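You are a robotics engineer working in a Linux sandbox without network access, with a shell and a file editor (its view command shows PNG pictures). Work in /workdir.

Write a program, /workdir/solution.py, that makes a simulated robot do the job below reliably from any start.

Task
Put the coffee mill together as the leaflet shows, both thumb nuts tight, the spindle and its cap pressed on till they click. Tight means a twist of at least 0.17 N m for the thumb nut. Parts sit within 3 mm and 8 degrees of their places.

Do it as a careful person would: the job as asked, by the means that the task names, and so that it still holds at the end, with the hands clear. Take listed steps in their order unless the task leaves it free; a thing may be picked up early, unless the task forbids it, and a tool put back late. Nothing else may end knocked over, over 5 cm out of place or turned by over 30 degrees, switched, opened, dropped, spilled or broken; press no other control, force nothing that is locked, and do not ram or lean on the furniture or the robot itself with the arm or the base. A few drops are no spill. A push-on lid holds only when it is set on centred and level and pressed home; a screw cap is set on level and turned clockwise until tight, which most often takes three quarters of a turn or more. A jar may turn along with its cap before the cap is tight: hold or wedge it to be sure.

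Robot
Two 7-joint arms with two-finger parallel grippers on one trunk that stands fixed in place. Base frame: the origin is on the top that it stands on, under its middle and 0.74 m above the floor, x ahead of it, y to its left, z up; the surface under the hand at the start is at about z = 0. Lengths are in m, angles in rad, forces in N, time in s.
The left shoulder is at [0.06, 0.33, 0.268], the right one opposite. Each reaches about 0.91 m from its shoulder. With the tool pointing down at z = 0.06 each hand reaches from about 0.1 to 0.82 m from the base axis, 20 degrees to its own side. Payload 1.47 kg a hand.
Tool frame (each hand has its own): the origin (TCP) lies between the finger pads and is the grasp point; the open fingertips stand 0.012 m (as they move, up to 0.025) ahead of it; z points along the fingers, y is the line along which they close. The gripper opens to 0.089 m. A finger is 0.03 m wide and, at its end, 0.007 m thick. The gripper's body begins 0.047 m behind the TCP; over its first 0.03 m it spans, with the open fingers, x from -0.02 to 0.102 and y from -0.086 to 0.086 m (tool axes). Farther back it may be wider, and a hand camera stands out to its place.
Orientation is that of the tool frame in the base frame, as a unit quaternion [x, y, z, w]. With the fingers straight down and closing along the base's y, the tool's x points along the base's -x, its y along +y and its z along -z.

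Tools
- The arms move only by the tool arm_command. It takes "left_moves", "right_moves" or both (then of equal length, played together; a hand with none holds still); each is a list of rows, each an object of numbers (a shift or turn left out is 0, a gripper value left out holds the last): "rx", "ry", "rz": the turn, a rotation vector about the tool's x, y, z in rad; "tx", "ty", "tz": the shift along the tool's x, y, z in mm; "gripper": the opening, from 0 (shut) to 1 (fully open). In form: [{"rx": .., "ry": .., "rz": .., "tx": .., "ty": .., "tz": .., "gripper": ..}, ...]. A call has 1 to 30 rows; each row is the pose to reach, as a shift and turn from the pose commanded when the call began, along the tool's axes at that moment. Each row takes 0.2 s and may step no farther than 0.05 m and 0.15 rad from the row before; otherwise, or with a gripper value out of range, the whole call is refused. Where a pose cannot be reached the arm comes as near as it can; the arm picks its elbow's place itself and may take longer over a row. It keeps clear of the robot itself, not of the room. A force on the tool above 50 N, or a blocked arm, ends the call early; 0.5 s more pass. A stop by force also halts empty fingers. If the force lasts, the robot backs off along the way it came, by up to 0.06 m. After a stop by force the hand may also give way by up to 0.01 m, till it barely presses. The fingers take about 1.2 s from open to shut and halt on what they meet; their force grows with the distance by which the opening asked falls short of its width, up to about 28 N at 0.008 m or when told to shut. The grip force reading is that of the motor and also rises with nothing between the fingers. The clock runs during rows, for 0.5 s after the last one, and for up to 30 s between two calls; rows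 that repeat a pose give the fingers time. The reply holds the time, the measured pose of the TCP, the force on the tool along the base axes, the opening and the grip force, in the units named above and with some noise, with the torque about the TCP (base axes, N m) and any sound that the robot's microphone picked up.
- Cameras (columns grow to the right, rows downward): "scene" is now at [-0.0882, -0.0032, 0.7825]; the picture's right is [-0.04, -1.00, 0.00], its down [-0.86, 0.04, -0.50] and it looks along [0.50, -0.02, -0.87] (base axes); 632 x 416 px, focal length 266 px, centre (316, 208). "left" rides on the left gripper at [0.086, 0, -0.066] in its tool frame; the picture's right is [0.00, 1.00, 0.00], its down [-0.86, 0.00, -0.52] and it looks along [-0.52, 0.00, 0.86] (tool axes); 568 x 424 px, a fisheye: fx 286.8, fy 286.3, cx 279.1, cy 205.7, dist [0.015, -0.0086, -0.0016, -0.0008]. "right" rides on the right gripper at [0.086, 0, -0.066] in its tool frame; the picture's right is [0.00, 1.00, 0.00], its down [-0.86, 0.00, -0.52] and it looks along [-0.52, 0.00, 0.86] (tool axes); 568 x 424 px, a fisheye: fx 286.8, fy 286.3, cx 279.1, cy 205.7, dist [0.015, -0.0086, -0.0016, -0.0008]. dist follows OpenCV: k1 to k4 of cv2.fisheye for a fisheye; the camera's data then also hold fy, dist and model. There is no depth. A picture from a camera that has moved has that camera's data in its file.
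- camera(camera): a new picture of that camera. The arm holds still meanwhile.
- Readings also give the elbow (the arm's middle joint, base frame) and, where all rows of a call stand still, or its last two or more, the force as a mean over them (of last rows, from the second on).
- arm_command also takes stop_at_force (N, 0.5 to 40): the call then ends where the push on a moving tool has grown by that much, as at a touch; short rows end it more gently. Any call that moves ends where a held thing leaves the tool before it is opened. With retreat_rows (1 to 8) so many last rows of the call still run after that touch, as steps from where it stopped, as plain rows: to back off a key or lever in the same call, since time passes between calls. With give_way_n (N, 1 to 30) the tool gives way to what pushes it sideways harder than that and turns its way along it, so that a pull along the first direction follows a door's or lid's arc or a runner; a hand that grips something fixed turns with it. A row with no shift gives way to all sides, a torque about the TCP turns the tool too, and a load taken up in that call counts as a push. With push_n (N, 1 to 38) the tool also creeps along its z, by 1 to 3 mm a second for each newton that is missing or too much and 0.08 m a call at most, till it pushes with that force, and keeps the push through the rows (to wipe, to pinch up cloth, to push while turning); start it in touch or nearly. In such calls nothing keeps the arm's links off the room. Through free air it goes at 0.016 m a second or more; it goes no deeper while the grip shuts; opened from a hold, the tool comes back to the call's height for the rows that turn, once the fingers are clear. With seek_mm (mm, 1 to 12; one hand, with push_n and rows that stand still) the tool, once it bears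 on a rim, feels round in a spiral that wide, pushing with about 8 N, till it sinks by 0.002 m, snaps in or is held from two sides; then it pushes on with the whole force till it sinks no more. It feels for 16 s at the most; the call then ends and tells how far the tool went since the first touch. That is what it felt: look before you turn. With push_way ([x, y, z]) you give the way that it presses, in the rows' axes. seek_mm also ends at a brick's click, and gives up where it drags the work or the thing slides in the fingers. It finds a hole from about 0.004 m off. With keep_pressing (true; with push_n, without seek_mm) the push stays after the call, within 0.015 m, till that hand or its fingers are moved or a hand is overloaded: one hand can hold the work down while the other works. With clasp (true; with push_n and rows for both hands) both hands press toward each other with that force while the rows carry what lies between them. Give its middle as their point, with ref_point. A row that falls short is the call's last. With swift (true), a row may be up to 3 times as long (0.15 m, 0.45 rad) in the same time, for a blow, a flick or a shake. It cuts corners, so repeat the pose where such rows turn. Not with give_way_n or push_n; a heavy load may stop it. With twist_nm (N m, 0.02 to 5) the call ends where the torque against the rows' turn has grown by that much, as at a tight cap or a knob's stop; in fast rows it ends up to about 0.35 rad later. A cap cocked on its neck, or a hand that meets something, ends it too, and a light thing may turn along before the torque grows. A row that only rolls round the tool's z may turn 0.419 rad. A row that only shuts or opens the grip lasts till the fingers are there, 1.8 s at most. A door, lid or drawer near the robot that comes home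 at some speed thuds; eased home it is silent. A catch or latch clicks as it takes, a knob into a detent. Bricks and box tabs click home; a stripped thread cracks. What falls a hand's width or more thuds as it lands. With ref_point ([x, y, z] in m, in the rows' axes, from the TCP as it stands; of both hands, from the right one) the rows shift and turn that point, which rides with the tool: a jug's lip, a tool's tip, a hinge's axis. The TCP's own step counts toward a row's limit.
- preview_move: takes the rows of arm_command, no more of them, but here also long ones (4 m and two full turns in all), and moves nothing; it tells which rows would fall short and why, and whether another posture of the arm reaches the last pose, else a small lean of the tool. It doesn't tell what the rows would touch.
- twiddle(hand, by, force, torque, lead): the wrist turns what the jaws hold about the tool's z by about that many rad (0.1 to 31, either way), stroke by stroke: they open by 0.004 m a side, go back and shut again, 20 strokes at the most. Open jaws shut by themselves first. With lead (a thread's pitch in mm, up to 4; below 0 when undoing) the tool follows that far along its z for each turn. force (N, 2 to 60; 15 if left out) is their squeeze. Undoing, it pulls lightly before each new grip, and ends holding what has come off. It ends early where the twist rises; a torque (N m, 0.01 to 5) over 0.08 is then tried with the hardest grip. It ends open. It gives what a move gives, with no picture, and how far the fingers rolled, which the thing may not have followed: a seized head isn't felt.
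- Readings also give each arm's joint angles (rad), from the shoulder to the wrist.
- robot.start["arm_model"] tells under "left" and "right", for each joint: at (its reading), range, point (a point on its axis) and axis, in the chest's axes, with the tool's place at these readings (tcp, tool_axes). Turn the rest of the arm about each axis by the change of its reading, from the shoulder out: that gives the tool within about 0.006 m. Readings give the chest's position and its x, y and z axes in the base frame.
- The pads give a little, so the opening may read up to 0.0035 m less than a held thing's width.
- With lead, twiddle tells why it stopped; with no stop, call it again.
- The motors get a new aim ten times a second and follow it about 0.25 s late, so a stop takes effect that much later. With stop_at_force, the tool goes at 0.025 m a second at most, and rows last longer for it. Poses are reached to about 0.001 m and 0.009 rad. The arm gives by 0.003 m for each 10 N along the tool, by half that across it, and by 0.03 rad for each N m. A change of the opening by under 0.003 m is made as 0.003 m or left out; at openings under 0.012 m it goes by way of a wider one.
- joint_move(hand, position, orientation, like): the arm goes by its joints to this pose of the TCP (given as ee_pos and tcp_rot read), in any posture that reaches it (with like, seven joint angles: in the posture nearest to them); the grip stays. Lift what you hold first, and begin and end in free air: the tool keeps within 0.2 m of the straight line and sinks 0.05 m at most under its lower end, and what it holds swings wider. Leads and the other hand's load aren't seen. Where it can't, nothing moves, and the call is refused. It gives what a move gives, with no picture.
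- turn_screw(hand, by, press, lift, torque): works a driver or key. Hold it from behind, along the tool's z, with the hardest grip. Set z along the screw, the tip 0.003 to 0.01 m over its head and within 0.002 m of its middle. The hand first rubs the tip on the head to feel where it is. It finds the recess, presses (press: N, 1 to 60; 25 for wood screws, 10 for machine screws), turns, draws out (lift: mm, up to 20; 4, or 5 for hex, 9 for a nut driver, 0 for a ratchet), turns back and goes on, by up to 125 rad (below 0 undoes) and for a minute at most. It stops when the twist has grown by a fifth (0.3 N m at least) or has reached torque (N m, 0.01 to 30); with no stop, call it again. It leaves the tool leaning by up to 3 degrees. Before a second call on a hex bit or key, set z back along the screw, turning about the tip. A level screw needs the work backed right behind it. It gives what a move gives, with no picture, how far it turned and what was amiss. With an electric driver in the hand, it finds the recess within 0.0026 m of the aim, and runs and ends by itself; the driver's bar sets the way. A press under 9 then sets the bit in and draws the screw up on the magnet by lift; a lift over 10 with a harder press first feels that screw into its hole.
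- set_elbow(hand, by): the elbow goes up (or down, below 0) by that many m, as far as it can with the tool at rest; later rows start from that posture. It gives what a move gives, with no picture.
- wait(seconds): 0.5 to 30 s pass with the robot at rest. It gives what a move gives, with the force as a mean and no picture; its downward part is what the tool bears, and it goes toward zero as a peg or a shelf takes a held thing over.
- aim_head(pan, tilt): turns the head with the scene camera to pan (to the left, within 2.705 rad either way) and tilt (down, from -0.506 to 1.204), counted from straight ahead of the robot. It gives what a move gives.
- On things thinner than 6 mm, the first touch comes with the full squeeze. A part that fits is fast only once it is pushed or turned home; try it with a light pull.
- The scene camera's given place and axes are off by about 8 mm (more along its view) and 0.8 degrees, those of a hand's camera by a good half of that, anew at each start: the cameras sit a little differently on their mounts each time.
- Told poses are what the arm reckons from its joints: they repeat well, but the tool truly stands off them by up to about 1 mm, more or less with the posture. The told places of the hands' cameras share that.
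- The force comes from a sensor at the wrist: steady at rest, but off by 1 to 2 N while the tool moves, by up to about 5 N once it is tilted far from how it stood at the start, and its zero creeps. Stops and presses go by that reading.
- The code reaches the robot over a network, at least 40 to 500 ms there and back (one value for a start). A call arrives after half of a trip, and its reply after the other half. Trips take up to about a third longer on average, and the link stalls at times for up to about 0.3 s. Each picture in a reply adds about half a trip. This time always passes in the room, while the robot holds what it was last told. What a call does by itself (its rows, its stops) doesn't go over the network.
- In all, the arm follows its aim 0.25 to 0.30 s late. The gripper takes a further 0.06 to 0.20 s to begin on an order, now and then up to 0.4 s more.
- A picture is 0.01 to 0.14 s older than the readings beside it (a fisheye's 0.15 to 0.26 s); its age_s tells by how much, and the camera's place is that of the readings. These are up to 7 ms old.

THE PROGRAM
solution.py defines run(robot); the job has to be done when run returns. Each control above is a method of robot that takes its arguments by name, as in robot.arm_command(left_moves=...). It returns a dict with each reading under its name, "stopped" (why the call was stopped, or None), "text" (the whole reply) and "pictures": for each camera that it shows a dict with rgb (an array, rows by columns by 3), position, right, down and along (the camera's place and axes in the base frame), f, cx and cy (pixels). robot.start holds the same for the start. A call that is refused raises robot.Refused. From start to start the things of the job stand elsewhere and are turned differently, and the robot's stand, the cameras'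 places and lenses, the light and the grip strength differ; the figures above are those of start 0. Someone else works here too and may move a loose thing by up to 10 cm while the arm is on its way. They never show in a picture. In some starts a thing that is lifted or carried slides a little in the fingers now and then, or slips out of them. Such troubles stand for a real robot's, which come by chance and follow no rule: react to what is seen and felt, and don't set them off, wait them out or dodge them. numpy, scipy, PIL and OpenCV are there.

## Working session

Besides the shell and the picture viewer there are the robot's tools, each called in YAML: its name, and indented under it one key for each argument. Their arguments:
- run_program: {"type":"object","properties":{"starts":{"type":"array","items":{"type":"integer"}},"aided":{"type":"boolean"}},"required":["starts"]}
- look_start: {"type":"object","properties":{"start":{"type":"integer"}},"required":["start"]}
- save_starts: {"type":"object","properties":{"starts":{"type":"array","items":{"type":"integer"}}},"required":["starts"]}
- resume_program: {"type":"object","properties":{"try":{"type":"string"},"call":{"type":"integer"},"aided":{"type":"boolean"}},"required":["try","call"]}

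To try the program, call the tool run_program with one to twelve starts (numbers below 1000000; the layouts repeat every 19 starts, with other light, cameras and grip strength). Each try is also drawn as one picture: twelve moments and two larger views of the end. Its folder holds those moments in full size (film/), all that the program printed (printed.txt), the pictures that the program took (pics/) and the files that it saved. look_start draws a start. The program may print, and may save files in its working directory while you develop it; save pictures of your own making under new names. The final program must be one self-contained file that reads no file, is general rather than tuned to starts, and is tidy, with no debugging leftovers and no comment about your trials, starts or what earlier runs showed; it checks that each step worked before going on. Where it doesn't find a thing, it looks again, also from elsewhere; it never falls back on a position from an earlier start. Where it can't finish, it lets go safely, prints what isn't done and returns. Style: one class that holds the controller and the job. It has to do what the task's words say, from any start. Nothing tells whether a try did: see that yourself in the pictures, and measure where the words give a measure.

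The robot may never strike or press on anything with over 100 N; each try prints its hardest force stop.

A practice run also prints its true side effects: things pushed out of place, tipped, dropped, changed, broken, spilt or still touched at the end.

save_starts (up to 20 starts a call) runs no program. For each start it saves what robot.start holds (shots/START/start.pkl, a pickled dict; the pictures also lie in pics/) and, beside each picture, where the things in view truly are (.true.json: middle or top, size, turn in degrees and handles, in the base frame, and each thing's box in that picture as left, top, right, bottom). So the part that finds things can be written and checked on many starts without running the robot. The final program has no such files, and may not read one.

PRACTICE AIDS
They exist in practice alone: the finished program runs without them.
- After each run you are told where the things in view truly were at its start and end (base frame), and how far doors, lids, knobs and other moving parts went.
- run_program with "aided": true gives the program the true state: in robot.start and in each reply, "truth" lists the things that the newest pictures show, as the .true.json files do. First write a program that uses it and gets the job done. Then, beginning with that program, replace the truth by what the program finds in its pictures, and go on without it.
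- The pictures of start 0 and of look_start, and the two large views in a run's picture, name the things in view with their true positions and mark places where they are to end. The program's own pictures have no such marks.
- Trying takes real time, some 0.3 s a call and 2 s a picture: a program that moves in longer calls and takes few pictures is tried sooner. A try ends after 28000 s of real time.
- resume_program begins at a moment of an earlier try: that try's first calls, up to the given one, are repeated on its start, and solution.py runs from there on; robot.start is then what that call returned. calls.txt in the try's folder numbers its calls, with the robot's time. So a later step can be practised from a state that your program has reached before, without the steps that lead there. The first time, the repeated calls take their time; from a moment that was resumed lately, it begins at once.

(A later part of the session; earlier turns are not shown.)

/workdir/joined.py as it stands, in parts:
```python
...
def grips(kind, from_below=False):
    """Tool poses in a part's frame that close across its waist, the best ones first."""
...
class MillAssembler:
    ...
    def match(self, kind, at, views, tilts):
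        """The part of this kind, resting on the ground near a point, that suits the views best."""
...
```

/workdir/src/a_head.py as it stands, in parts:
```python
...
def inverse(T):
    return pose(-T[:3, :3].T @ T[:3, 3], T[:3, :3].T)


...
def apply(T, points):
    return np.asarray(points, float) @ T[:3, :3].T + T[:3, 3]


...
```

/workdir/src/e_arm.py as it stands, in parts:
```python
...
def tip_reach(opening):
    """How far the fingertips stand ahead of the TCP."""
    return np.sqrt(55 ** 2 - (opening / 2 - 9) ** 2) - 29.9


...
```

```bash
cd /workdir; cat dev_full.py devrun.py lib.py lg.sh t_plan.py t_why.py; cat tl.py; ls runs; nproc; free -g
```

```text
import os; os.environ['OPENBLAS_NUM_THREADS']='1'
import sys; sys.path.insert(0,'/workdir')
from devrun import *
import contextlib
RESUME=None
STOP=None
def run(robot):
    rec=Rec(robot); m=rec.m=MillAssembler(rec); t0=time.process_time(); s=start_no(); last='all done'
    with contextlib.redirect_stdout(rec.log):
      try:
        if RESUME: restore(m,'/workdir/runs/'+RESUME)
        else:
            rec.tag='survey'; m.survey()
        for name in STEPS:
            if name not in m.built:
                checkpoint(m,rec,name); rec.tag=name
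                if name==STOP: break
                m.do_step(name)
        for h in HANDS: m.park(h)
      except Exception as e: print(traceback.format_exc()); last=f'FAILED at {rec.tag}: {e!r}'
    print(last,'cpu',round(time.process_time()-t0))
    rec.log.flush(); rec.save()
from lib import *
import traceback
class Rec:
    """wraps a robot: logs calls, keeps pictures with the readings"""
    def __init__(s,robot): s._r=robot; s.start=robot.start; s.Refused=robot.Refused; s.last=robot.start; s.shots=[]; s.n=0; s.truth={}; s.log=open('log.txt','w'); s.tag=''; s._t(robot.start)
    def _t(s,r):
        if r.get('truth'): s.latest=r['truth']
    def __getattr__(s,name):
        def f(**k):
            try: r=getattr(s._r,name)(**k)
            except s.Refused as e:
                print('REFUSED',name,str(e)[:200],file=s.log,flush=True); raise
            s.n+=1; s._t(r)
            if 'left_ee_pos' in r: s.last=r
            h=k.get('hand') or k.get('camera') or ('left' if 'left_moves' in k else 'right' if 'right_moves' in k else None)
            if name=='camera':
                p=dict(r['pictures'][k['camera']]); p.update(hand=k['camera'],now={a:b for a,b in s.last.items() if a not in('pictures','text','truth')},truth=r.get('truth'),n=s.n,tag=s.tag)
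                p['png']=cv2.imencode('.png',p.pop('rgb'))[1]
                s.shots.append(p); print(s.n,'camera',h,'shot',len(s.shots)-1,file=s.log,flush=True)
                m=s.__dict__.get('m')
                if m is not None and h!='scene':
                    import copy
                    p['ctx']=copy.deepcopy(dict(held=m.held,case=m.case,built=m.built,mount=m.mount,wood=m.wood))
                    if m.held[h] and r.get('truth'):
                        k=m.held[h].kind; T=m.tool(h); want=apply(m.held[h].hold,SHAPES[k].middle)
                        for t in r['truth']:
                            c=apply(inverse(T),1000*np.array(t['centre']))
                            if NAMES.get(t['name'])==k and length(c-want)<40: print('    TRUE hold',k,c-want,'tilt',t['tilt'],round(angle_between((T@m.held[h].hold)[:3,2],EZ)/DEG,1),'SLID' if length((c-want)[[0,2]])>2.5 else '',file=s.log,flush=True)
            elif name!='wait' and h:
                ex=[l for l in r['text'].split('\n') if not l.startswith(('left_','right_','chest','head','time_s','right joints','left joints'))]
                opt={a:b for a,b in k.items() if not a.endswith('_moves') and a not in('hand','position','orientation','like')}
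                if h+'_moves' in k: opt['rows']=len(k[h+'_moves']); opt['last']={a:round(b,2) for a,b in k[h+'_moves'][-1].items() if abs(b)>.005 or a=='gripper'}
                if 'left_ee_pos' in r: print(s.n,f"t={r['time_s']}",name,h,opt,'p',np.round(np.array(r[h+'_ee_pos'])*1000,1).tolist(),'F',r[h+'_ft_force'],'M',r[h+'_moment'],'o',round(r[h+'_opening']*1000,1),'g',r[h+'_gripper_force'],' '.join(ex)[:400],file=s.log,flush=True)
                else: print(s.n,name,h,r['text'][:300],file=s.log,flush=True)
            return r
        return f
    def save(s):
        pickle.dump(s.shots,open('shots.pkl','wb'))
def load_shots(path):
    S=pickle.load(open(path+'/shots.pkl','rb'))
    for p in S:
        if 'png' in p: p['rgb']=cv2.imdecode(p['png'],1)
    return S
def shot_view(p,mount=None):
    h=p['hand']; v=make_view(p,h)
    if h=='scene': v.camera=v.told; return v
    n=p['now']; v.tool=pose(1000*np.array(n[h+'_ee_pos']),Rotation.from_quat(n[h+'_tcp_rot']).as_matrix())
    v.camera=v.tool@(MOUNT if mount is None else mount[h]); v.blinds=placed(gripper(round(1000*n[h+'_opening'])),v.tool); del v.blinds[1:5]
    return v
class Fake:
    class Refused(Exception): pass
    def __init__(s,st): s.start=st
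LAY=pickle.load(open('/workdir/layouts.pkl','rb'))
def lay(s,name): return [t for t in LAY[s%19] if NAMES.get(t['name'],t['name'])==name]
def truth_part(t):
    n=NAMES[t['name']]
    return Record(kind=n,pose=truth_pose(t),tilt=t['tilt'],views=[])
def truth_world(m,s):
    L=LAY[s%19]
    m.loose=[truth_part(t) for t in L if t['name'] in NAMES and 'case' not in t['name']]
    g=lambda k:[p for p in m.loose if p.kind==k][0].pose
    R=turn(EZ*heading_of(g('bridge')[:3,0])); A=pose(g('bridge')[:3,3]*[1,1,0]-R@[-45,80,0],R)
    a=heading_of(g('spindle')[:3,3]-g('washer')[:3,3])-np.arctan2(150,85); R=turn(EZ*a); B=pose(g('spindle')[:3,3]*[1,1,0]-R@[80,80,0],R)
    m.fixtures+=[moved(part_body('crank board'),A),moved(part_body('burr board'),B)]; m.unseen=[]; m.boards=[A,B]
def checkpoint(m,rec,name):
    st={k:v for k,v in vars(m).items() if k not in('robot','now')}
    st['loose']=[Record(**{**vars(p),'views':[],'sure':p.sure and p.level}) for p in m.loose]
    pickle.dump(st,open(f'state_{name.replace(" ","_")}.pkl','wb')); print('--- checkpoint',name,'after call',rec.n,'t',m.now['time_s'],file=rec.log,flush=True)
def restore(m,path): vars(m).update(pickle.load(open(path,'rb')))
def start_no():
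    import os,re; return int(re.search(r'start(\d+)',os.getcwd()).group(1))
def fix_opening(m,s):
    if m.case[:3,0]@truth_pose(lay(s,'case')[0])[:3,0]<0: m.case=m.case@spin(EZ*np.pi)
import glob as _g, os as _o, linecache as _l
_src='\n\n'.join(open(_f).read().rstrip('\n')+'\n' for _f in sorted(_g.glob('/workdir/src/[a-y]_*.py')))
_name='/workdir/joined.py'
if not _o.path.exists(_name) or open(_name).read()!=_src: open(_name,'w').write(_src)
exec(compile(_src, _name, 'exec'), globals())
import pickle, json, time
NAMES={'coffee mill case':'case','grounds box':'drawer','cone burr':'cone','ring burr':'ring','burr spring':'spring','thrust washer':'washer','copper hopper':'hopper','bridge bar':'bridge','grind collar':'collar','crank arm':'crank','crank grip':'grip','mill spindle':'spindle','thumb nut':'nut','spindle cap':'cap'}
def truth_pose(t):
    n=NAMES[t['name']]; R=turn(EZ*(t['yaw']+90*(n=='drawer'))*DEG)
    return pose(1000*np.array(t['centre'])-R@SHAPES[n].middle,R)
def crop(view,t,half,n=400,gain=1.4,things=(),raw=None):
    t=np.array(t,float); e=view.camera[:3,3]; a=unit(t-e)
    r=np.cross(a,EZ) if abs(a[2])<0.97 else -view.camera[:3,0]; r=unit(r-a*(r@a)); dn=np.cross(a,r)
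    g=(np.arange(n)+.5)/n*2*half-half
    im=cv2.remap(view.rgb,project(view,t+g[None,:,None]*r+g[:,None,None]*dn).astype(np.float32),None,cv2.INTER_CUBIC)
    im=np.ascontiguousarray((255*np.clip(im/255.*gain,0,1)**0.8).astype(np.uint8))
    for k,(th,T) in enumerate(things):
        Y=traces(view,th,T).points-e; Y=Y*(((t-e)@a)/(Y@a))[:,None]+e-t
        for u,v in zip((Y@r+half)/(2*half)*n-.5,(Y@dn+half)/(2*half)*n-.5):
            cv2.circle(im,(int(u*8),int(v*8)),8,[(255,0,255),(0,255,0),(0,255,255)][k%3],-1,cv2.LINE_AA,3)
    return im
def save(name,ims,cols):
    h,w=ims[0].shape[:2]; rows=-(-len(ims)//cols); M=np.zeros((rows*h,cols*w,3),np.uint8)
    for i,im in enumerate(ims): M[i//cols*h:i//cols*h+h,i%cols*w:i%cols*w+w]=im
    cv2.imwrite(name,M[...,::-1])
np.set_printoptions(precision=2,suppress=True,linewidth=170)
#!/bin/bash
# usage: lg.sh run [from-pattern]
grep -v -E '^[0-9]+ (t=|camera)' runs/$1/log.txt | cut -c1-${W:-170}
from devrun import *
import sys
S=load_shots('runs/013_start0')
LEAF={0:(600,-50)}
for s in map(int,sys.argv[1:]):
    m=MillAssembler(Fake(S[0]['now'])); lf=[t['centre'] for t in LAY[s] if 'leaflet' in t['name']]
    lf=np.array(lf[0])*1000 if lf else np.array([610,0,0])
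    m.place_room(pose((lf[0]-275,lf[1],0)),pose((lf[0]-94,lf[1],0))); truth_world(m,s); m.case=truth_pose(lay(s,'case')[0]); out=[]; t0=time.time()
    for p in m.loose:
        p.level=True; p.sure=True
        if p.tilt>60: p.pose=pose(middle_of(p),turn(EY*p.tilt*DEG))@pose(-SHAPES[p.kind].middle)
    for name,st in STEPS.items():
        for k in range(6):
            part=[p for p in m.loose if p.kind==st.kind][0]
            mv,p,final=m.next_move(name,part)
            if not p: out.append(f'**{name}:{mv.kind} NONE**'); break
            if not final or p.cost>3.2: out.append(f"{name}:{mv.kind}{'' if final else '>aside'} {p.hand[0]} {p.grip.lean} {p.cost:.1f}")
            if final: break
            mv.pose=shifted(p.site.pose@p.place.turn,-3*EZ)
        m.loose=[p for p in m.loose if p is not part]; m.built[name]=Record(kind=st.kind,pose=st.pose)
    print(s,round(time.time()-t0),out,flush=True)
from devrun import *
import sys
S=load_shots('runs/013_start0')
def world(s):
    m=MillAssembler(Fake(S[0]['now'])); lf=[t['centre'] for t in LAY[s] if 'leaflet' in t['name']]
    lf=np.array(lf[0])*1000 if lf else np.array([610,0,0])
    m.place_room(pose((lf[0]-275,lf[1],0)),pose((lf[0]-94,lf[1],0))); truth_world(m,s); m.case=truth_pose(lay(s,'case')[0])
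    for p in m.loose:
        p.level=True; p.sure=True
        if p.tilt>60: p.pose=pose(middle_of(p),turn(EY*p.tilt*DEG))@pose(-SHAPES[p.kind].middle)
    return m
def topview(m,name='v/a.png',extra=()):
    im=np.full((900,1300,3),255,np.uint8)
    def px(p): return (int(650-p[1]),int(760-p[0]))
    for o in [*m.fixtures,*FRAME,*m.mill(),*extra]:
        for p in o.points: cv2.circle(im,px(p),1,(120,120,120),-1)
    for q in m.loose:
        for p in moved(part_body(q.kind),q.pose).points: cv2.circle(im,px(p),1,(0,0,200),-1)
        cv2.putText(im,q.kind,px(q.pose[:3,3]+[15,0,0]),0,.4,(200,0,0),1)
    for p in apply(m.table,SHAPES['table'].points): cv2.circle(im,px(p),1,(0,150,0),-1)
    if m.case is not None:
        for T in m.drawer_path():
            for p in moved(part_body('drawer'),T).points: cv2.circle(im,px(p),0,(0,150,150),-1)
    return im
if __name__=='__main__':
    ims=[cv2.resize(topview(world(s)),(975,675),interpolation=cv2.INTER_AREA) for s in (2,18,17)]
    m=world(14); restore(m,'runs/018_start14/state_drawer.pkl'); ims.append(cv2.resize(topview(m),(975,675),interpolation=cv2.INTER_AREA))
    save('v/a.png',[i[...,::-1] for i in ims],2)
import json,glob,collections
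T={}
for s in range(19):
    th={}
    for c in ['scene','left','right']:
        for t in json.load(open(f'shots/{s}/pics/000_{c}.true.json'))['things']:
            th[(t['name'],tuple(t['centre']))]=t
    T[s]=list(th.values())
by=collections.defaultdict(list)
for s in T:
    for t in T[s]: by[t['name']].append((s,t))
for n in by:
    print('==',n, by[n][0][1]['size'])
    print('  '+' | '.join(f"{s}:{t['centre'][0]:.3f},{t['centre'][1]:.3f},z{t['foot_top_z'][0]*1000:.0f},y{t['yaw']:.0f}"+(f",T{t['tilt']}" if t['tilt'] else '') for s,t in by[n]))
    print('  keys',set(k for s,t in by[n] for k in t), set(tuple(t['size']) for s,t in by[n]))
002_start1
003_start0
004_start0
005_start0
006_start20
008_start39
009_start39
010_start39
011_start0
011_start21
011_start22
011_start23
011_start24
011_start25
012_start0
012_start22
013_start0
013_start22
014_start0
015_start0
016_start0
017_start0
017_start3
018_start10
018_start11
018_start12
018_start13
018_start14
018_start15
018_start4
018_start5
018_start6
018_start7
018_start8
018_start9
019_start0
020_start0
2
               total        used        free      shared  buff/cache   available
Mem:               3           0           3           0           0           3
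Swap:              0           0           0
```

```bash
cd /workdir; W=150 ./lg.sh 018_start5 | head -120
```

```text
  room table [ 1.49 -6.01 -0.14] [ 326.07 -104.71] 0.41
  room leaflet [ 2.   -7.51 -0.42] [515.94 -95.5 ] 0.65
  opening -0.06 6.7 11.3
  opening -0.27 8.6 11.54
  known [('hopper', 0.84, 12), ('drawer', 0.81, 11), ('collar', 0.75, 0)] missing []
--- checkpoint drawer after call 66 t 122.1
  inspected [('drawer', 0.84, 11), ('drawer', 0.84, 11), ('drawer', 0.72, 7)]
drawer | drawer True left 0 16 0 1.2
  located drawer [-0.6  -0.    0.02] 0.89 0.84
  grasp off [0.01 0.24 0.08] opening 56.3 56.3
    TRUE hold drawer [ 0.21 -0.09  0.07] tilt 11 11.1 
    TRUE hold drawer [-0.46  0.73 -0.58] tilt 1 0.3 
  in hand [-1.45 -0.06  0.66  0.49 -0.  ] [-1.32 -0.11  0.86  0.49 -0.  ] [0.77 0.77]
  case [-1.06 -0.56 -0.09] 0.57
  in [-46.23  -0.49  -0.37] [ 0.   1.2 -0.3]
    TRUE hold drawer [1.01 0.49 0.23] tilt 0 0.2 
  in hand [ 0.24 -0.04  0.21 -0.05 -0.  ] [ 0.31 -0.05  0.26 -0.08 -0.  ] [0.77 0.77]
  case [-0.08 -0.09 -0.08] 0.57
  in [-45.74   0.02  -1.13] [-0.2  1.3 -0.4]
  TROUBLE the drawer would not go in 185.1
    TRUE hold drawer [ 0.72 -0.38  0.81] tilt 0 0.3 
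  in hand [-0.54  0.02 -0.48 -0.36 -0.  ] [-0.57  0.02 -0.55 -0.37 -0.  ] [0.85 0.86]
  inspected [('drawer', 0.81, 0), ('drawer', 0.81, 0), ('drawer', 0.81, 0)]
drawer | drawer True right 0 16 0 1.0
  located drawer [-0.74  0.8   0.  ] 0.94 0.81
  grasp off [-0.26 -0.5  -0.14] opening 56.3 56.3
    TRUE hold drawer [ 1.01 -0.66 -0.06] tilt 0 0.3 
    TRUE hold drawer [0.85 0.17 0.08] tilt 0 0.1 
  in hand [-0.58  0.38  0.44 -0.43 -0.  ] [ 0.21  0.39  0.93 -0.83 -0.  ] [0.77 0.75]
  case [ 0.45  0.55 -0.1 ] 0.65
  in [-50.33   0.7   -0.27] [-0.6  0.9 -0.9]
    TRUE hold drawer [ 0.92  0.08 -0.26] tilt 0 0.1 
  in hand [ 0.68  0.02  0.35 -0.37 -0.  ] [ 0.79  0.04  0.46 -0.44 -0.  ] [0.76 0.76]
  case [-0.61  0.19  0.3 ] 0.56
  in [0.11 0.18 0.4 ] [-0.4 -0.1 -0.6]
  pushed -0.3 [-0.7 -0.1 -0.2]
--- checkpoint spindle after call 152 t 287.3
spindle | spindle True left 0 64 0 0.4
  located spindle [ 0.17 -0.04  0.  ] 0.57 0.51
  grasp off [-0.8   0.12  0.17] opening 8.1 8
    TRUE hold spindle [ 0.25 -0.02 -0.25] tilt 0 0.2 
    TRUE hold spindle [-0.44  0.43 -0.45] tilt 0 0.2 
  in hand [-0.95  0.03 -0.01 -0.16 -0.  ] [-14.44   0.29  -1.9    4.89   0.  ] [0.72 0.81]
  case [ 0.23 -0.26  0.13] 0.54
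  left 1.0 [-0.7  0.4  0.8]
  pressed True [-5.3  7.6 18. ]
  seated [-0.    0.15  0.51 -0.  ] 0.62 119
--- checkpoint cone after call 179 t 333.5
cone | cone True left 14 15 10 2.0
  located cone [-0.89  0.64  0.  ] 0.9 0.95
  grasp off [0.1  0.03 0.22] opening 18.8 18.4
    TRUE hold cone [ 0.51  0.55 -0.33] tilt 0 0.4 
  TROUBLE the cone slipped out of the fingers 358.4
  known [('hopper', 0.84, 12), ('collar', 0.75, 0), ('cone', 0.77, 0)] missing []
  inspected [('cone', 0.82, 0), ('cone', 0.82, 0), ('cone', 0.81, 0)]
cone | cone True left 14 15 10 2.0
  located cone [0.22 0.2  0.  ] 0.92 0.82
  grasp off [-0.02  0.25 -0.06] opening 18.3 18.4
    TRUE hold cone [ 0.09 -0.48 -0.14] tilt 0 0.1 
  TROUBLE the cone slipped out of the fingers 413.2
  known [('hopper', 0.84, 12), ('collar', 0.75, 0), ('cone', 0.8, 103)] missing []
  inspected [('cone', 0.78, 104), ('cone', 0.43, 0), ('cone', 0.45, 92)]
cone | cone True right 45 18.3 10 4.2
  located cone [-0.14  0.03  0.09] 0.79 0.78
  grasp off [-0.34  0.71  0.95] opening 18.8 18.4
    TRUE hold cone [ 0.29 -0.53  0.83] tilt 105 104.9 
    TRUE hold cone [-0.4 -0.2  0.4] tilt 3 0.2 
  in hand [-0.53  0.44 -0.09 -0.1   0.  ] [-4.1   0.39  0.38  3.46  0.  ] [0.84 1.  ]
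  case [ 0.88  0.67 -0.16] 0.51
  left 0.6 [-1.2 -0.4  1.4]
  seated [ 0.    0.03 -0.15 -0.  ] 0.44 135
--- checkpoint ring after call 260 t 492.8
ring | ring True left 14 14.8 10 2.7
  located ring [ 0.42  0.53 -0.  ] 0.83 0.91
  grasp off [ 0.34 -0.68 -0.32] opening 47.6 47.6
    TRUE hold ring [-1.01  0.18  0.02] tilt 0 0.4 
    TRUE hold ring [-1.45 -0.57 -0.03] tilt 0 0.1 
  in hand [-1.9   0.17  0.   -0.03 -0.  ] [-2.36  0.2  -0.25  0.11  0.  ] [1.   1.01]
  case [-0.94 -0.8   0.12] 0.49
  left 3.4 [-0.9  0.5 -1.3]
  sought [ 0.21 -1.4   0.55] False
  seated [ 0.61 -0.28 -0.7   0.  ] 0.71 151
--- checkpoint spring after call 284 t 562.8
spring | spring True left 0 7 0 0.7
  located spring [-0.18  0.33 -0.  ] 0.85 0.82
  grasp off [ 0.67  0.05 -0.44] opening 14.5 14
    TRUE hold spring [ 0.27  0.69 -0.  ] tilt 0 0.0 
    TRUE hold spring [-0.9   1.01 -0.8 ] tilt 0 0.2 
  in hand [-0.95 -0.19 -0.03  0.05  0.  ] [-4.88  0.23 -3.83  0.26 -0.  ] [0.58 0.66]
  case [ 0.19  0.07 -0.02] 0.58
  left 71.9 [-0.5  1.1 -0.3]
  sought [-2.08  0.02  0.73] False
  seated [-0.2  -0.69  0.13 -0.  ] 0.59 82
--- checkpoint washer after call 308 t 611.0
washer | washer True left 0 -3 0 1.2
  located washer [ 0.36 -0.19 -0.  ] 1.11 1.08
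  grasp off [-0.37 -0.05  0.33] opening 24.1 23.6
    TRUE hold washer [ 0.26 -0.58 -0.2 ] tilt 0 0.1 
    TRUE hold washer [ 0.3  -0.03 -0.5 ] tilt 0 0.2 
  in hand [-0.7  -0.08 -0.12 -0.22 -0.  ] [-0.99 -0.09 -0.49 -1.08  0.  ] [0.96 0.98]
  case [-0.01  0.35  0.04] 0.56
  left 50.9 [-0.9  1.7  0.4]
  sought [-1.3  -0.62  0.43] False
  seated [-0.32 -0.15  0.37 -0.  ] 0.64 90
--- checkpoint hopper after call 332 t 654.6
  inspected [('hopper', 0.85, 11), ('hopper', 0.68, 6), ('hopper', 0.85, 11)]
hopper | hopper True left 14 35 0 1.8
  located hopper [0.07 0.21 0.03] 0.88 0.85
  grasp off [ 0.3  -0.34 -0.25] opening 59.7 60.2
    TRUE hold hopper [-0.08  0.6   0.73] tilt 12 11.4 
    TRUE hold hopper [-0.58  0.58  1.35] tilt 0 0.1 
  in hand [-1.05 -0.1  -0.68 -0.07  0.  ] [-1.22 -0.1  -0.87 -0.11 -0.  ] [0.95 0.95]
  case [-0.57 -0.16 -0.08] 0.56
  left 0.6 [-1.2  1.4  0.5]
  seated [-0.2   0.42 -0.37  0.  ] 0.57 254
--- checkpoint bridge after call 363 t 716.4
bridge | bridge True right 0 -3 0 1.5
  located bridge [ 0.24 -0.26 -0.  ] 1.0 0.93
  grasp off [-0.13 -0.4  -0.28] opening 24.1 24
    TRUE hold bridge [ 0.43  0.05 -0.6 ] tilt 0 0.2 
```

```bash
cd /workdir; grep -h -n 'SLID' runs/01[78]*/log.txt | cut -c1-140 | head -40; grep -c 'left the tool' runs/01[78]*/log.txt
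```

```text
180:    TRUE hold drawer [-0.68 -0.28  4.38] tilt 2 0.2 SLID
189:    TRUE hold drawer [-4.14  0.94  9.34] tilt 8 0.3 SLID
206:    TRUE hold spring [ 3.53 -0.47 -2.25] tilt 10 0.1 SLID
runs/017_start0/log.txt:0
runs/017_start3/log.txt:0
runs/018_start10/log.txt:0
runs/018_start11/log.txt:0
runs/018_start12/log.txt:0
runs/018_start13/log.txt:1
runs/018_start14/log.txt:0
runs/018_start15/log.txt:0
runs/018_start4/log.txt:0
runs/018_start5/log.txt:2
runs/018_start6/log.txt:0
runs/018_start7/log.txt:0
runs/018_start8/log.txt:0
runs/018_start9/log.txt:0
```

```bash
cd /workdir; for r in runs/01[78]*; do echo "== $r $(grep -c 'TRUE hold' $r/log.txt) holds; last: $(tail -1 $r/log.txt | cut -c1-80)"; grep -h 'TRUE hold' $r/log.txt | python3 -c "
import sys,re,numpy as np
for l in sys.stdin:
    m=re.search(r'hold (\w+) \[(.*?)\] tilt (\S+) (\S+)',l); v=np.array(m.group(2).split(),float)
    if np.hypot(v[0],v[2])>2.0 or abs(float(m.group(3))-float(m.group(4)))>2.5: print('   ',l.strip())
"; done; grep -n -B3 -A3 'left the tool' runs/018_start5/log.txt | cut -c1-330 | head -30
```

```text
== runs/017_start0 0 holds; last: 445 t=1143.4 joint_move left {} p [309.7, 325.1, 460.1] F [-1.3, -0.3, -0.4] M [
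== runs/017_start3 0 holds; last: 471 t=1160.0 joint_move left {} p [309.8, 324.9, 460.2] F [0.3, -0.3, -0.1] M [0
== runs/018_start10 0 holds; last: 79 camera left shot 21
== runs/018_start11 0 holds; last: 
== runs/018_start12 1 holds; last:     TRUE hold drawer [ 0.22  0.3  -0.06] tilt 0 0.3 
== runs/018_start13 22 holds; last: 
== runs/018_start14 20 holds; last: 
    TRUE hold hopper [ 1.78 -0.14 -1.19] tilt 0 0.1
== runs/018_start15 0 holds; last: 
== runs/018_start4 0 holds; last: 
== runs/018_start5 27 holds; last: 
    TRUE hold cone [-0.4 -0.2  0.4] tilt 3 0.2
== runs/018_start6 11 holds; last: 
    TRUE hold drawer [-0.68 -0.28  4.38] tilt 2 0.2 SLID
    TRUE hold drawer [-4.14  0.94  9.34] tilt 8 0.3 SLID
== runs/018_start7 29 holds; last: 490 t=1206.9 joint_move right {} p [309.7, -324.9, 459.4] F [-0.2, 0.1, -0.3] M 
    TRUE hold spring [ 3.53 -0.47 -2.25] tilt 10 0.1 SLID
== runs/018_start8 31 holds; last: 527 t=1465.9 joint_move right {} p [310.1, -325.4, 459.6] F [0.4, -0.3, 0.1] M [
== runs/018_start9 0 holds; last: 
201-    TRUE hold cone [ 0.51  0.55 -0.33] tilt 0 0.4 
202-191 t=355.2 arm_command left {'rows': 4, 'last': {'tx': -12.96, 'ty': 0.07, 'tz': -53.45}} p [438.1, 91.3, 99.9] F [-0.5, 0.4, -0.4] M [-0.08, -0.1, -0.03] o 18.8 g 27.6 
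203-192 t=357.0 arm_command left {'rows': 4, 'last': {'tx': -27.99, 'ty': 0.23, 'tz': -116.79}} p [437.5, 91.0, 219.5] F [-0.5, 0.5, -0.5] M [-0.07, -0.11, -0.02] o 18.3 g 27.9 
204:193 t=358.4 joint_move left {} p [432.5, 70.7, 221.1] F [-1.5, -1.7, 0.1] M [0.12, -0.14, -0.08] o 0.0 g 23.0 heard: thud stopped (left hand): the held thing left the tool; the commanded pose is now the measured one
205-  TROUBLE the cone slipped out of the fingers 358.4
206-194 t=359.5 arm_command left {'rows': 1, 'last': {'tx': -1.99, 'ty': -0.01, 'tz': -8.68}} p [433.4, 73.9, 229.5] F [-0.4, 0.6, 0.1] M [-0.09, -0.08, -0.01] o 0.0 g 22.1 
207-195 t=361.6 joint_move left {} p [448.0, 36.5, 200.1] F [-0.7, 0.7, -0.3] M [-0.1, -0.11, 0.0] o 0.0 g 22.8 
--
229-    TRUE hold cone [ 0.09 -0.48 -0.14] tilt 0 0.1 
230-219 t=409.6 arm_command left {'rows': 4, 'last': {'tx': -13.24, 'ty': -0.05, 'tz': -53.38}} p [433.4, 85.6, 99.6] F [-0.5, 0.5, -0.4] M [-0.08, -0.1, -0.03] o 18.3 g 27.7 
231-220 t=411.4 arm_command left {'rows': 4, 'last': {'tx': -28.64, 'ty': -0.08, 'tz': -116.95}} p [433.2, 85.8, 219.9] F [-0.5, 0.3, -0.5] M [-0.04, -0.08, -0.03] o 18.3 g 28.0 
232:221 t=413.2 joint_move left {} p [418.1, 32.8, 220.5] F [-2.4, -2.0, -0.4] M [0.21, -0.24, -0.09] o 0.0 g 23.2 heard: thud stopped (left hand): the held thing left the tool; the commanded pose is now the measured one
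233-  TROUBLE the cone slipped out of the fingers 413.2
234-222 t=414.4 arm_command left {'rows': 1, 'last': {'tx': -2.27, 'ty': 0.01, 'tz': -9.22}} p [420.2, 35.5, 230.1] F [-0.4, 0.4, 0.2] M [-0.07, -0.1, -0.04] o 0.0 g 23.2 
235-223 t=416.2 joint_move left {} p [430.5, -2.6, 199.3] F [-0.8, 0.6, -0.1] M [-0.09, -0.15, 0.01] o 0.0 g 22.5 
```

```bash
cd /workdir; grep -h -E '^[a-z ]+ \| ' runs/01[78]*/log.txt | sort | awk '{$NF=""; print}' | sed 's/left\|right//' | sort | uniq -c | column -c 200 | head -60; grep -n -B6 -A2 'left the tool' runs/018_start13/log.txt | cut -c1-300
```

```text
359-317 t=600.5 arm_command right {'rows': 2, 'last': {'tx': -0.07, 'ty': 0.38, 'tz': 7.91}} p [316.0, -63.4, 202.5] F [-0.2, -0.8, 0.2] M [0.11, -0.03, 0.02] o 23.4 g 27.6 
360-318 t=601.6 arm_command right {'rows': 2, 'last': {'tx': 0.06, 'ty': -0.25, 'tz': 7.51}} p [315.9, -63.3, 195.4] F [-0.1, -0.7, 0.1] M [0.09, -0.03, 0.01] o 23.4 g 27.6 
361-319 t=603.0 arm_command right {'stop_at_force': 4.0, 'rows': 18, 'last': {'tx': 0.02, 'ty': -0.29, 'tz': 58.81, 'rz': -0.01}} p [315.7, -63.9, 193.2] F [-0.3, -0.7, 0.8] M [0.1, -0.05, 0.01] o 23.4 g 28.0 stopped in row 3 (right hand): the force on the tool changed by as much as was asked; the c
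362-  left 53.6 [-0.3 -0.7  0.8]
363-320 t=620.4 arm_command right {'push_n': 8, 'push_way': [0.0018825158093317572, -0.0006761852747652859, 0.9999979994518499], 'seek_mm': 4, 'rows': 4, 'last': {}} p [316.7, -62.5, 191.6] F [-0.2, -1.1, 8.3] M [0.07, -0.05, 0.02] o 23.4 g 27.7 the right tool went since the first touch: [-0.0003, 0
364-  sought [ -0.17   1.38 -52.01] False
365:321 t=623.6 arm_command right {'push_n': 8, 'push_way': [0.001227953337773165, -0.0025479031796791732, 0.9999960001519945], 'seek_mm': 4, 'rows': 4, 'last': {}} p [316.5, -63.2, 185.3] F [0.2, -0.1, 0.8] M [0.1, -0.09, 0.01] o 11.2 g 28.5 the right tool went since the first touch: [0.0, -0.0008,
366-  TROUBLE the washer slipped out of the fingers 623.6
367-322 t=625.0 arm_command right {'rows': 3, 'last': {'tx': -0.03, 'ty': -0.08, 'tz': -44.7}} p [316.1, -63.4, 229.4] F [-0.2, -0.9, -0.7] M [0.14, -0.03, 0.01] o 11.2 g 27.7 bash: column: command not found
```

```bash
cd /workdir; sed -n 165,200p runs/018_start6/log.txt | cut -c1-260; echo; sed -n 196,212p runs/018_start7/log.txt | cut -c1-260
```

```text
164 t=298.6 arm_command right {'rows': 1, 'last': {'gripper': 0.79}} p [316.1, -391.4, 182.0] F [-0.5, 0.0, -0.7] M [0.0, -0.08, 0.02] o 68.9 g 0.0 
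165 t=302.6 joint_move right {} p [340.8, -440.5, 92.8] F [-0.3, -0.1, -0.5] M [0.01, -0.03, 0.03] o 68.4 g 0.1 
167 camera right shot 38
  located drawer [-0.63 -0.36  0.  ] 0.93 0.83
168 t=305.6 arm_command right {'rows': 1, 'last': {'tx': -0.64, 'ty': -0.18, 'tz': 25.34}} p [340.0, -439.7, 66.4] F [-1.0, -0.2, -0.7] M [0.04, -0.12, 0.03] o 68.4 g 0.0 
169 t=307.8 arm_command right {'stop_at_force': 6, 'rows': 7, 'last': {'tx': 0.44, 'ty': 0.22, 'tz': 28.74}} p [340.9, -439.8, 38.2] F [-0.8, -0.4, -0.4] M [0.07, -0.11, 0.02] o 68.4 g 0.1 
170 t=309.9 arm_command right {'rows': 1, 'last': {'gripper': 0.0}} p [341.3, -439.9, 38.6] F [-0.6, 0.0, -0.3] M [0.01, -0.08, 0.03] o 56.4 g 27.3 
  grasp off [ 0.8  -0.65 -0.94] opening 56.4 56.3
172 camera right shot 39
    TRUE hold drawer [ 1.16 -0.62  0.05] tilt 0 0.3 
173 t=313.3 arm_command right {'rows': 4, 'last': {'tx': 0.18, 'ty': -0.16, 'tz': -55.0}} p [341.2, -439.5, 93.7] F [-0.8, -0.5, -1.1] M [0.07, -0.09, 0.01] o 56.4 g 27.1 
174 t=315.0 arm_command right {'rows': 4, 'last': {'tx': 0.18, 'ty': -0.31, 'tz': -126.3}} p [341.2, -439.7, 219.4] F [-0.2, -0.4, -1.2] M [0.08, -0.02, 0.0] o 56.4 g 26.4 
175 t=318.1 joint_move right {} p [156.1, 6.1, 220.0] F [-0.6, -0.6, -0.9] M [0.1, -0.07, 0.01] o 56.4 g 26.9 
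176 t=319.7 arm_command right {'rows': 4, 'last': {'tx': 0.19, 'ty': -0.39, 'tz': 124.4}} p [156.7, 6.7, 96.1] F [-0.9, -0.4, -0.4] M [0.05, -0.12, 0.01] o 56.4 g 27.0 
178 camera right shot 40
    TRUE hold drawer [-0.68 -0.28  4.38] tilt 2 0.2 SLID
  in hand [ 0.49  1.13  0.16  0.06 -0.  ] [-4.73 -0.03 -4.63  8.34  0.  ] [0.59 0.77]
  case [ 0.29 -0.06 -0.06] 0.59
179 t=324.1 arm_command right {'stop_at_force': 6, 'rows': 5, 'last': {'tx': -0.93, 'ty': 1.59, 'tz': 43.06}} p [156.2, 4.7, 52.3] F [-0.7, -0.1, -0.7] M [0.02, -0.08, 0.01] o 56.4 g 27.5 
180 t=325.9 arm_command right {'stop_at_force': 5, 'rows': 14, 'last': {'tx': 54.88, 'ty': 0.27, 'tz': -0.74}} p [166.7, 6.6, 53.4] F [-2.1, -0.5, -0.4] M [0.09, -0.11, -0.02] o 56.4 g 26.4 stopped in row 5 (right hand): the force on the tool changed by as muc
  in [-44.23  -0.66  -0.51] [-2.1 -0.5 -0.4]
181 t=327.3 arm_command right {'rows': 2, 'last': {'tx': -10.77, 'ty': 0.72, 'tz': -0.07, 'ry': -0.01, 'rz': -0.01}} p [156.1, 4.2, 53.2] F [-0.3, -0.3, -1.2] M [0.04, -0.04, 0.02] o 56.4 g 27.0 
182 t=328.5 arm_command right {'rows': 2, 'last': {'tx': -0.04, 'ty': -0.57, 'tz': -42.24}} p [155.9, 5.1, 96.3] F [-0.5, -0.2, -0.8] M [0.02, -0.06, 0.02] o 56.4 g 26.3 
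184 camera right shot 41
    TRUE hold drawer [-4.14  0.94  9.34] tilt 8 0.3 SLID
  in hand [ 0.07 -0.28 -0.16  0.34 -0.  ] [  0.18  -0.55  -8.64 -10.86   0.  ] [0.34 0.73]
  case [-0.3  -0.42  0.06] 0.56
REFUSED arm_command row 1 steps farther than a row can; nothing moved
Traceback (most recent call last):
  File "solution.py", line 18, in run
    m.do_step(name)
    ~~~~~~~~~^^^^^^
  File "/workdir/joined.py", line 1912, in do_step
    self.insist(lambda: self.advance(name), lambda: name in self.built)
    ~~~~~~~~~~~^^^^^^^^^^^^^^^^^^^^^^^^^^^^^^^^^^^^^^^^^^^^^^^^^^^^^^^^
  File "/workdir/joined.py", line 1902, in insist

    TRUE hold spring [-0.34  0.07 -0.  ] tilt 0 0.5 
184 t=346.0 arm_command left {'rows': 4, 'last': {'tx': -0.43, 'ty': 0.18, 'tz': -55.0}} p [352.7, 323.1, 95.6] F [0.0, 0.2, -0.4] M [-0.02, -0.01, -0.01] o 14.4 g 23.7 
185 t=347.5 arm_command left {'rows': 3, 'last': {'tx': -0.66, 'ty': 0.27, 'tz': -84.4}} p [352.0, 322.9, 180.4] F [-0.2, 0.1, -0.2] M [0.0, -0.04, -0.01] o 14.4 g 23.6 
186 t=349.9 joint_move left {} p [321.6, 65.2, 221.3] F [-0.2, 0.2, -0.3] M [-0.03, -0.03, -0.01] o 14.4 g 24.1 
188 camera left shot 39
    TRUE hold spring [-1.01 -0.11 -0.4 ] tilt 1 0.4 
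  in hand [-0.95 -0.21 -0.08 -0.04  0.  ] [-6.03 -0.29 -1.98  9.74 -0.  ] [0.69 0.94]
  case [ 0.52  0.01 -0.02] 0.59
189 t=352.9 arm_command left {'rows': 2, 'last': {'tx': 0.15, 'ty': -0.25, 'tz': -1.81, 'ry': 0.16}} p [322.5, 66.1, 223.4] F [-0.2, 0.4, -0.2] M [-0.05, -0.04, -0.01] o 14.4 g 23.9 
191 camera left shot 40
    TRUE hold spring [ 3.53 -0.47 -2.25] tilt 10 0.1 SLID
  in hand [ 0.02 -0.08 -0.06  0.07  0.  ] [-3.38  0.01  0.23 11.12  0.  ] [0.86 0.77]
  case [-0.25 -0.21  0.18] 0.65
192 t=356.1 arm_command left {'rows': 2, 'last': {'tx': -1.16, 'ty': 0.57, 'tz': 8.04}} p [321.6, 65.7, 214.8] F [-0.1, 0.4, -0.3] M [-0.06, -0.02, -0.01] o 14.4 g 24.0 
193 t=357.3 arm_command left {'rows': 2, 'last': {'tx': -1.02, 'ty': -0.45, 'tz': 6.45}} p [322.1, 65.2, 208.3] F [-0.4, 0.2, -0.4] M [-0.02, -0.06, 0.0] o 14.4 g 23.8 
194 t=359.3 arm_command left {'stop_at_force': 4.0, 'rows': 27, 'last': {'tx': -14.68, 'ty': -0.17, 'tz': 82.73}} p [322.4, 66.4, 202.8] F [-0.2, 0.4, -0.2] M [-0.05, -0.04, -0.01] o 14.4 g 24.1 stopped in row 4 (left hand): the force on the tool changed by as
  left 71.5 [-0.2  0.4 -0.2]
```

```bash
cd /workdir; python3 - <<'E'
import glob,re,collections
D=collections.defaultdict(list)
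for f in sorted(glob.glob('runs/01[78]*/log.txt')):
    name=None
    for l in open(f):
        m=re.match(r'([a-z ]+) \| (\w+) (\w+) (\w+) (\S+) (\S+) (\S+)',l)
        if m: name=m.group(1); D[name].append(f"\n    {f[9:-8]} {m.group(3)[0]} {m.group(5)},{m.group(6)},{m.group(7)}:")
        if l.startswith('  left'): D[name].append(l.split()[1])
        if l.startswith('  sought'): D[name].append('s'+re.sub(r'\s+',' ',l[8:].strip()).replace('False','').replace('True','T'))
        if l.startswith('  seated'): D[name].append('sup'+l.split()[-2])
for k in D:
    if k!='drawer': print(k,' '.join(D[k]).replace('\n    ','| ').replace('start',''))
E
grep -h 'TROUBLE' runs/01[78]*/log.txt | sed 's/[0-9.]*$//' | sort | uniq -c
```

```text
spindle | 0 T 0,64,0: 1.3 sup0.61 | 3 T 0,64,0: 1.2 sup0.62 | 13 T 0,64,0: 11.2 s[-1.58 2.83 0.55]  sup0.46 | 5 T 0,64,0: 1.0 sup0.62 | 7 T 0,64,0: 11.8 s[1.69 1.07 1.66]  sup0.62 | 8 T 0,64,0: 1.3 sup0.63
cone | 0 T 14,15,10: 0.1 sup0.43 | 3 T 14,15,10: 10.6 s[-1.3 0.92 0.05]  sup0.4 | 13 T 14,15,10: 0.0 sup0.33 | 5 T 14,15,10: | 5 T 14,15,10: | 5 T 45,18.3,10: 0.6 sup0.44 | 7 T 14,15,10: -0.1 sup0.54 | 8 T 14,15,10: | 8 T -35,15,0: -0.1 sup0.58
ring | 0 T 14,14.8,10: 10.2 s[-0.98 0.8 -0.61]  sup0.7 | 3 T 19,16.8,10: 0.5 sup0.71 | 13 T 14,14.8,10: 11.4 s[-1.72 0.24 -0.91]  sup0.71 | 5 T 14,14.8,10: 3.4 s[ 0.21 -1.4 0.55]  sup0.71 | 7 T 14,14.8,10: 0.6 sup0.72 | 8 T 14,14.8,10: 9.5 s[-0.73 1.19 -0.53]  sup0.68
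spring | 0 T 0,7,0: 40.2 s[ 9.06 3.09 15.9 ]  sup0.21 | 3 T 0,7,0: 74.2 s[2.15 0.32 0.19]  sup0.53 | 13 T 0,7,0: 73.3 s[ 0.92 -2.96 1.75]  sup0.51 | 5 T 0,7,0: 71.9 s[-2.08 0.02 0.73]  sup0.59 | 7 T 0,7,0: 71.5 s[-3.87 0.11 3.06]  sup0.59 | 8 T 0,7,0: 72.3 s[ 2.21 -1.44 0.72]  sup0.47
washer | 0 T 0,-3,0: 51.0 s[-0.77 0.18 10.28]  sup0.2 | 3 T 0,-3,0: 51.0 s[-1.48 0.15 0.56]  sup0.56 | 13 T 0,-3,0: 53.6 s[ -0.17 1.38 -52.01]  | 5 T 0,-3,0: 50.9 s[-1.3 -0.62 0.43]  sup0.64 | 7 T 9,-3,0: 51.4 s[0.04 0.92 0.78]  sup0.71 | 8 T 9,-3,0: | 8 T 25,-3,-10: 51.9 s[-1.06 -0.59 1.58]  sup0.7
hopper | 0 T 0,35,0: 0.5 sup0.65 | 3 T 9,35,0: 0.2 sup0.61 | 5 T 14,35,0: 0.6 sup0.57 | 7 T 0,35,0: 0.5 sup0.64 | 8 T 35,30,0: 10.7 s[-1.45 -0.72 0.21]  sup0.64
bridge | 0 T 0,-3,0: 1.9 sup0.68 | 3 T 0,-3,0: -0.3 sup0.57 | 5 T 0,-3,0: 47.7 s[-1.45 -1.22 -0.43]  sup0.65 | 7 T 0,-3,0: 0.3 sup0.7 | 8 T 0,-3,0: 0.1 sup0.66
first nut | 0 T 0,2.5,0: 0.1 sup0.71 | 3 T 0,1,0: -0.1 sup0.64 | 5 T 0,1,0: -0.2 sup0.56 | 7 T 0,1,0: -0.1 sup0.63 | 8 T 0,2.5,0: 0.4 sup0.67
second nut | 0 T 0,1,0: 0.1 sup0.67 | 3 T 0,4,0: 0.4 sup0.54 | 5 T 0,1,0: 6.3 s[-1.73 -0.23 0.21]  sup0.61 | 7 T 9,2.5,10: 8.3 s[-0.73 2.08 0.73]  sup0.62 | 8 T -14,4,-10: 7.0 s[ 0.16 -0.58 0.23]  sup0.73
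collar | 0 T 0,0,0: 38.7 s[-1.07 -0.13 0.5 ]  sup0.57 | 3 T 0,2.6000000000000014,0: 39.2 s[-2.94 0.91 1.31]  sup0.45 | 5 T 9,2.6000000000000014,0: | 5 T 9,2.6000000000000014,0: | 5 T 9,2.6000000000000014,0: | 5 T 9,2.6000000000000014,0: | 5 T 9,2.6000000000000014,0: | 5 T 9,2.6000000000000014,0: | 5 T 9,2.6000000000000014,0: | 7 T 0,2.6000000000000014,0: 40.3 s[-1.91 -0.46 0.17]  sup0.47 | 8 T 9,5.600000000000001,0: 0.2 sup0.48
crank | 0 T 0,2.8000000000000007,0: 0.2 sup0.5 | 3 T 0,2.8000000000000007,0: 0.1 sup0.62 | 7 T 0,2.8000000000000007,0: -0.3 sup0.55 | 8 T 0,2.8000000000000007,0: | 8 T 25,4.800000000000001,-10: 21.5 s[-1.67 0.04 1.05]  sup0.39
cap | 0 T 0,4,0: 7.9 s[-0.66 -0.02 0.12] T sup0.7 | 3 T 0,4,0: 1.5 sup0.55 | 7 T 0,4,0: 9.2 s[-0.98 0.33 -1.05]  sup0.66 | 8 T 0,4,0: 8.7 s[-0.44 0.21 0.65] T sup0.69
grip | 0 T 9,19,0: -3.2 sup0.5 | 3 T 0,19,0: 14.3 s[ 3.16 -4.13 8.17]  sup0.28 | 7 T 0,19,0: 13.2 s[-0.93 3.09 8.47]  sup0.22 | 8 T -14,19,0: | 8 T 19,19,0: 12.7 s[3.89 4.78 7.16]  sup0.08
     12   TROUBLE no way for the arm 
      2   TROUBLE the cone slipped out of the fingers 
      1   TROUBLE the drawer is no longer where it was 
      5   TROUBLE the drawer would not go in 
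      1   TROUBLE the washer slipped out of the fingers 
      6   TROUBLE the washer was not found 
```

```bash
cd /workdir; cat t_h3.py; for r in 018_start5 018_start7 018_start13 018_start8; do echo $r; grep -B1 'TRUE hold cone' runs/$r/log.txt | grep -v '^--' | paste - - | cut -c1-120; ls runs/$r | tr '\n' ' ' | cut -c1-200; echo; done
```

```text
from devrun import *
import sys
run=sys.argv[1]; S=load_shots('runs/'+run)
ims=[]
for i in map(int,sys.argv[2:]):
    p=S[i]; c=p['ctx']; v=shot_view(p,c['mount']); h=c['held'][p['hand']]
    T=v.tool@h.hold; th=SHAPES[h.kind]
    ims.append(crop(v,apply(T,th.middle*[0,0,1])-8*EZ,36,400))
save('v/a.png',ims,4)
018_start5
190 camera left shot 39	    TRUE hold cone [ 0.51  0.55 -0.33] tilt 0 0.4 
218 camera left shot 46	    TRUE hold cone [ 0.09 -0.48 -0.14] tilt 0 0.1 
247 camera right shot 53	    TRUE hold cone [ 0.29 -0.53  0.83] tilt 105 104.9 
253 camera right shot 54	    TRUE hold cone [-0.4 -0.2  0.4] tilt 3 0.2 
calls.txt film film.png log.txt pics printed.txt shots.pkl solution.py state_bridge.pkl state_collar.pkl state_cone.pkl state_drawer.pkl state_first_nut.pkl state_hopper.pkl state_ring.pkl state_secon

018_start7
138 camera left shot 30	    TRUE hold cone [ 0.85 -0.03 -0.34] tilt 0 0.1 
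142 camera left shot 31	    TRUE hold cone [ 1.11  0.91 -0.1 ] tilt 0 0.3 
calls.txt film film.png log.txt pics printed.txt shots.pkl solution.py state_bridge.pkl state_cap.pkl state_collar.pkl state_cone.pkl state_crank.pkl state_drawer.pkl state_first_nut.pkl state_grip.pk

018_start13
241 camera left shot 49	    TRUE hold cone [-0.55  0.25  0.03] tilt 0 0.2 
246 camera left shot 50	    TRUE hold cone [-0.54  0.36 -0.4 ] tilt 0 0.2 
calls.txt film film.png log.txt pics printed.txt shots.pkl solution.py state_cone.pkl state_drawer.pkl state_ring.pkl state_spindle.pkl state_spring.pkl state_washer.pkl 

018_start8
168 camera right shot 33	    TRUE hold cone [ 1.12 -0.37  0.56] tilt 0 0.3 
174 camera right shot 34	    TRUE hold cone [1.84 0.33 0.6 ] tilt 1 0.2 
calls.txt film film.png log.txt pics printed.txt shots.pkl solution.py state_bridge.pkl state_cap.pkl state_collar.pkl state_cone.pkl state_crank.pkl state_drawer.pkl state_first_nut.pkl state_grip.pk
```

```bash
cd /workdir; python3 t_h3.py 018_start5 39 46 53 54; cp v/a.png v/b.png; python3 - <<'E'
import sys; sys.path.insert(0,'/workdir')
from devrun import *
for g in grips('cone')[:14]: print(g.lean,g.height,g.aside,round(g.cost,2), apply(inverse(g.pose),[[0,0,14.7],[0,0,23.8]])[:,[0,2]].ravel(), round(tip_reach(18.4),1))
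print([ (g.lean,g.height,g.aside,round(g.cost,2)) for g in grips('cone')[14:60]])
E
```

```text
0 15 0 0.57 [ 0.  25.4  0.  16.3] 25.1
0 16.5 0 0.68 [ 0.  26.9  0.  17.8] 25.1
0 18 0 0.86 [ 0.  28.4  0.  19.3] 25.1
0 18.3 0 0.92 [ 0.  28.7  0.  19.6] 25.1
9 15 0 1.18 [ 0.05 25.4  -1.38 16.41] 25.1
9 16.5 0 1.29 [ 0.28 26.88 -1.14 17.89] 25.1
9 15 10 1.33 [ -9.95  25.4  -11.38  16.41] 25.1
9 15 -10 1.33 [10.05 25.4   8.62 16.41] 25.1
14 15 0 1.38 [ 0.07 25.39 -2.13 16.56] 25.1
-14 15 0 1.38 [-0.07 25.39  2.13 16.56] 25.1
9 16.5 10 1.44 [ -9.72  26.88 -11.14  17.89] 25.1
9 16.5 -10 1.44 [10.28 26.88  8.86 17.89] 25.1
9 18 0 1.47 [ 0.52 28.36 -0.91 19.37] 25.1
14 16.5 0 1.49 [ 0.44 26.85 -1.77 18.02] 25.1
[(-14, 16.5, 0, np.float64(1.49)), (14, 15, 10, np.float64(1.53)), (14, 15, -10, np.float64(1.53)), (-14, 15, 10, np.float64(1.53)), (-14, 15, -10, np.float64(1.53)), (9, 18.3, 0, np.float64(1.53)), (19, 15, 0, np.float64(1.58)), (9, 18, 10, np.float64(1.62)), (9, 18, -10, np.float64(1.62)), (14, 16.5, 10, np.float64(1.64)), (14, 16.5, -10, np.float64(1.64)), (-14, 16.5, 10, np.float64(1.64)), (-14, 16.5, -10, np.float64(1.64)), (14, 18, 0, np.float64(1.67)), (-14, 18, 0, np.float64(1.67)), (9, 18.3, 10, np.float64(1.68)), (9, 18.3, -10, np.float64(1.68)), (19, 16.5, 0, np.float64(1.69)), (19, 15, 10, np.float64(1.73)), (19, 15, -10, np.float64(1.73)), (14, 18.3, 0, np.float64(1.73)), (-14, 18.3, 0, np.float64(1.73)), (25, 15, 0, np.float64(1.82)), (-25, 15, 0, np.float64(1.82)), (14, 18, 10, np.float64(1.82)), (14, 18, -10, np.float64(1.82)), (-14, 18, 10, np.float64(1.82)), (-14, 18, -10, np.float64(1.82)), (19, 16.5, 10, np.float64(1.84)), (19, 16.5, -10, np.float64(1.84)), (19, 18, 0, np.float64(1.87)), (14, 18.3, 10, np.float64(1.88)), (14, 18.3, -10, np.float64(1.88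)), (-14, 18.3, 10, np.float64(1.88)), (-14, 18.3, -10, np.float64(1.88)), (19, 18.3, 0, np.float64(1.93)), (25, 16.5, 0, np.float64(1.93)), (-25, 16.5, 0, np.float64(1.93)), (25, 15, 10, np.float64(1.97)), (25, 15, -10, np.float64(1.97)), (-25, 15, 10, np.float64(1.97)), (-25, 15, -10, np.float64(1.97)), (19, 18, 10, np.float64(2.02)), (19, 18, -10, np.float64(2.02)), (19, 18.3, 10, np.float64(2.08)), (19, 18.3, -10, np.float64(2.08))]
```

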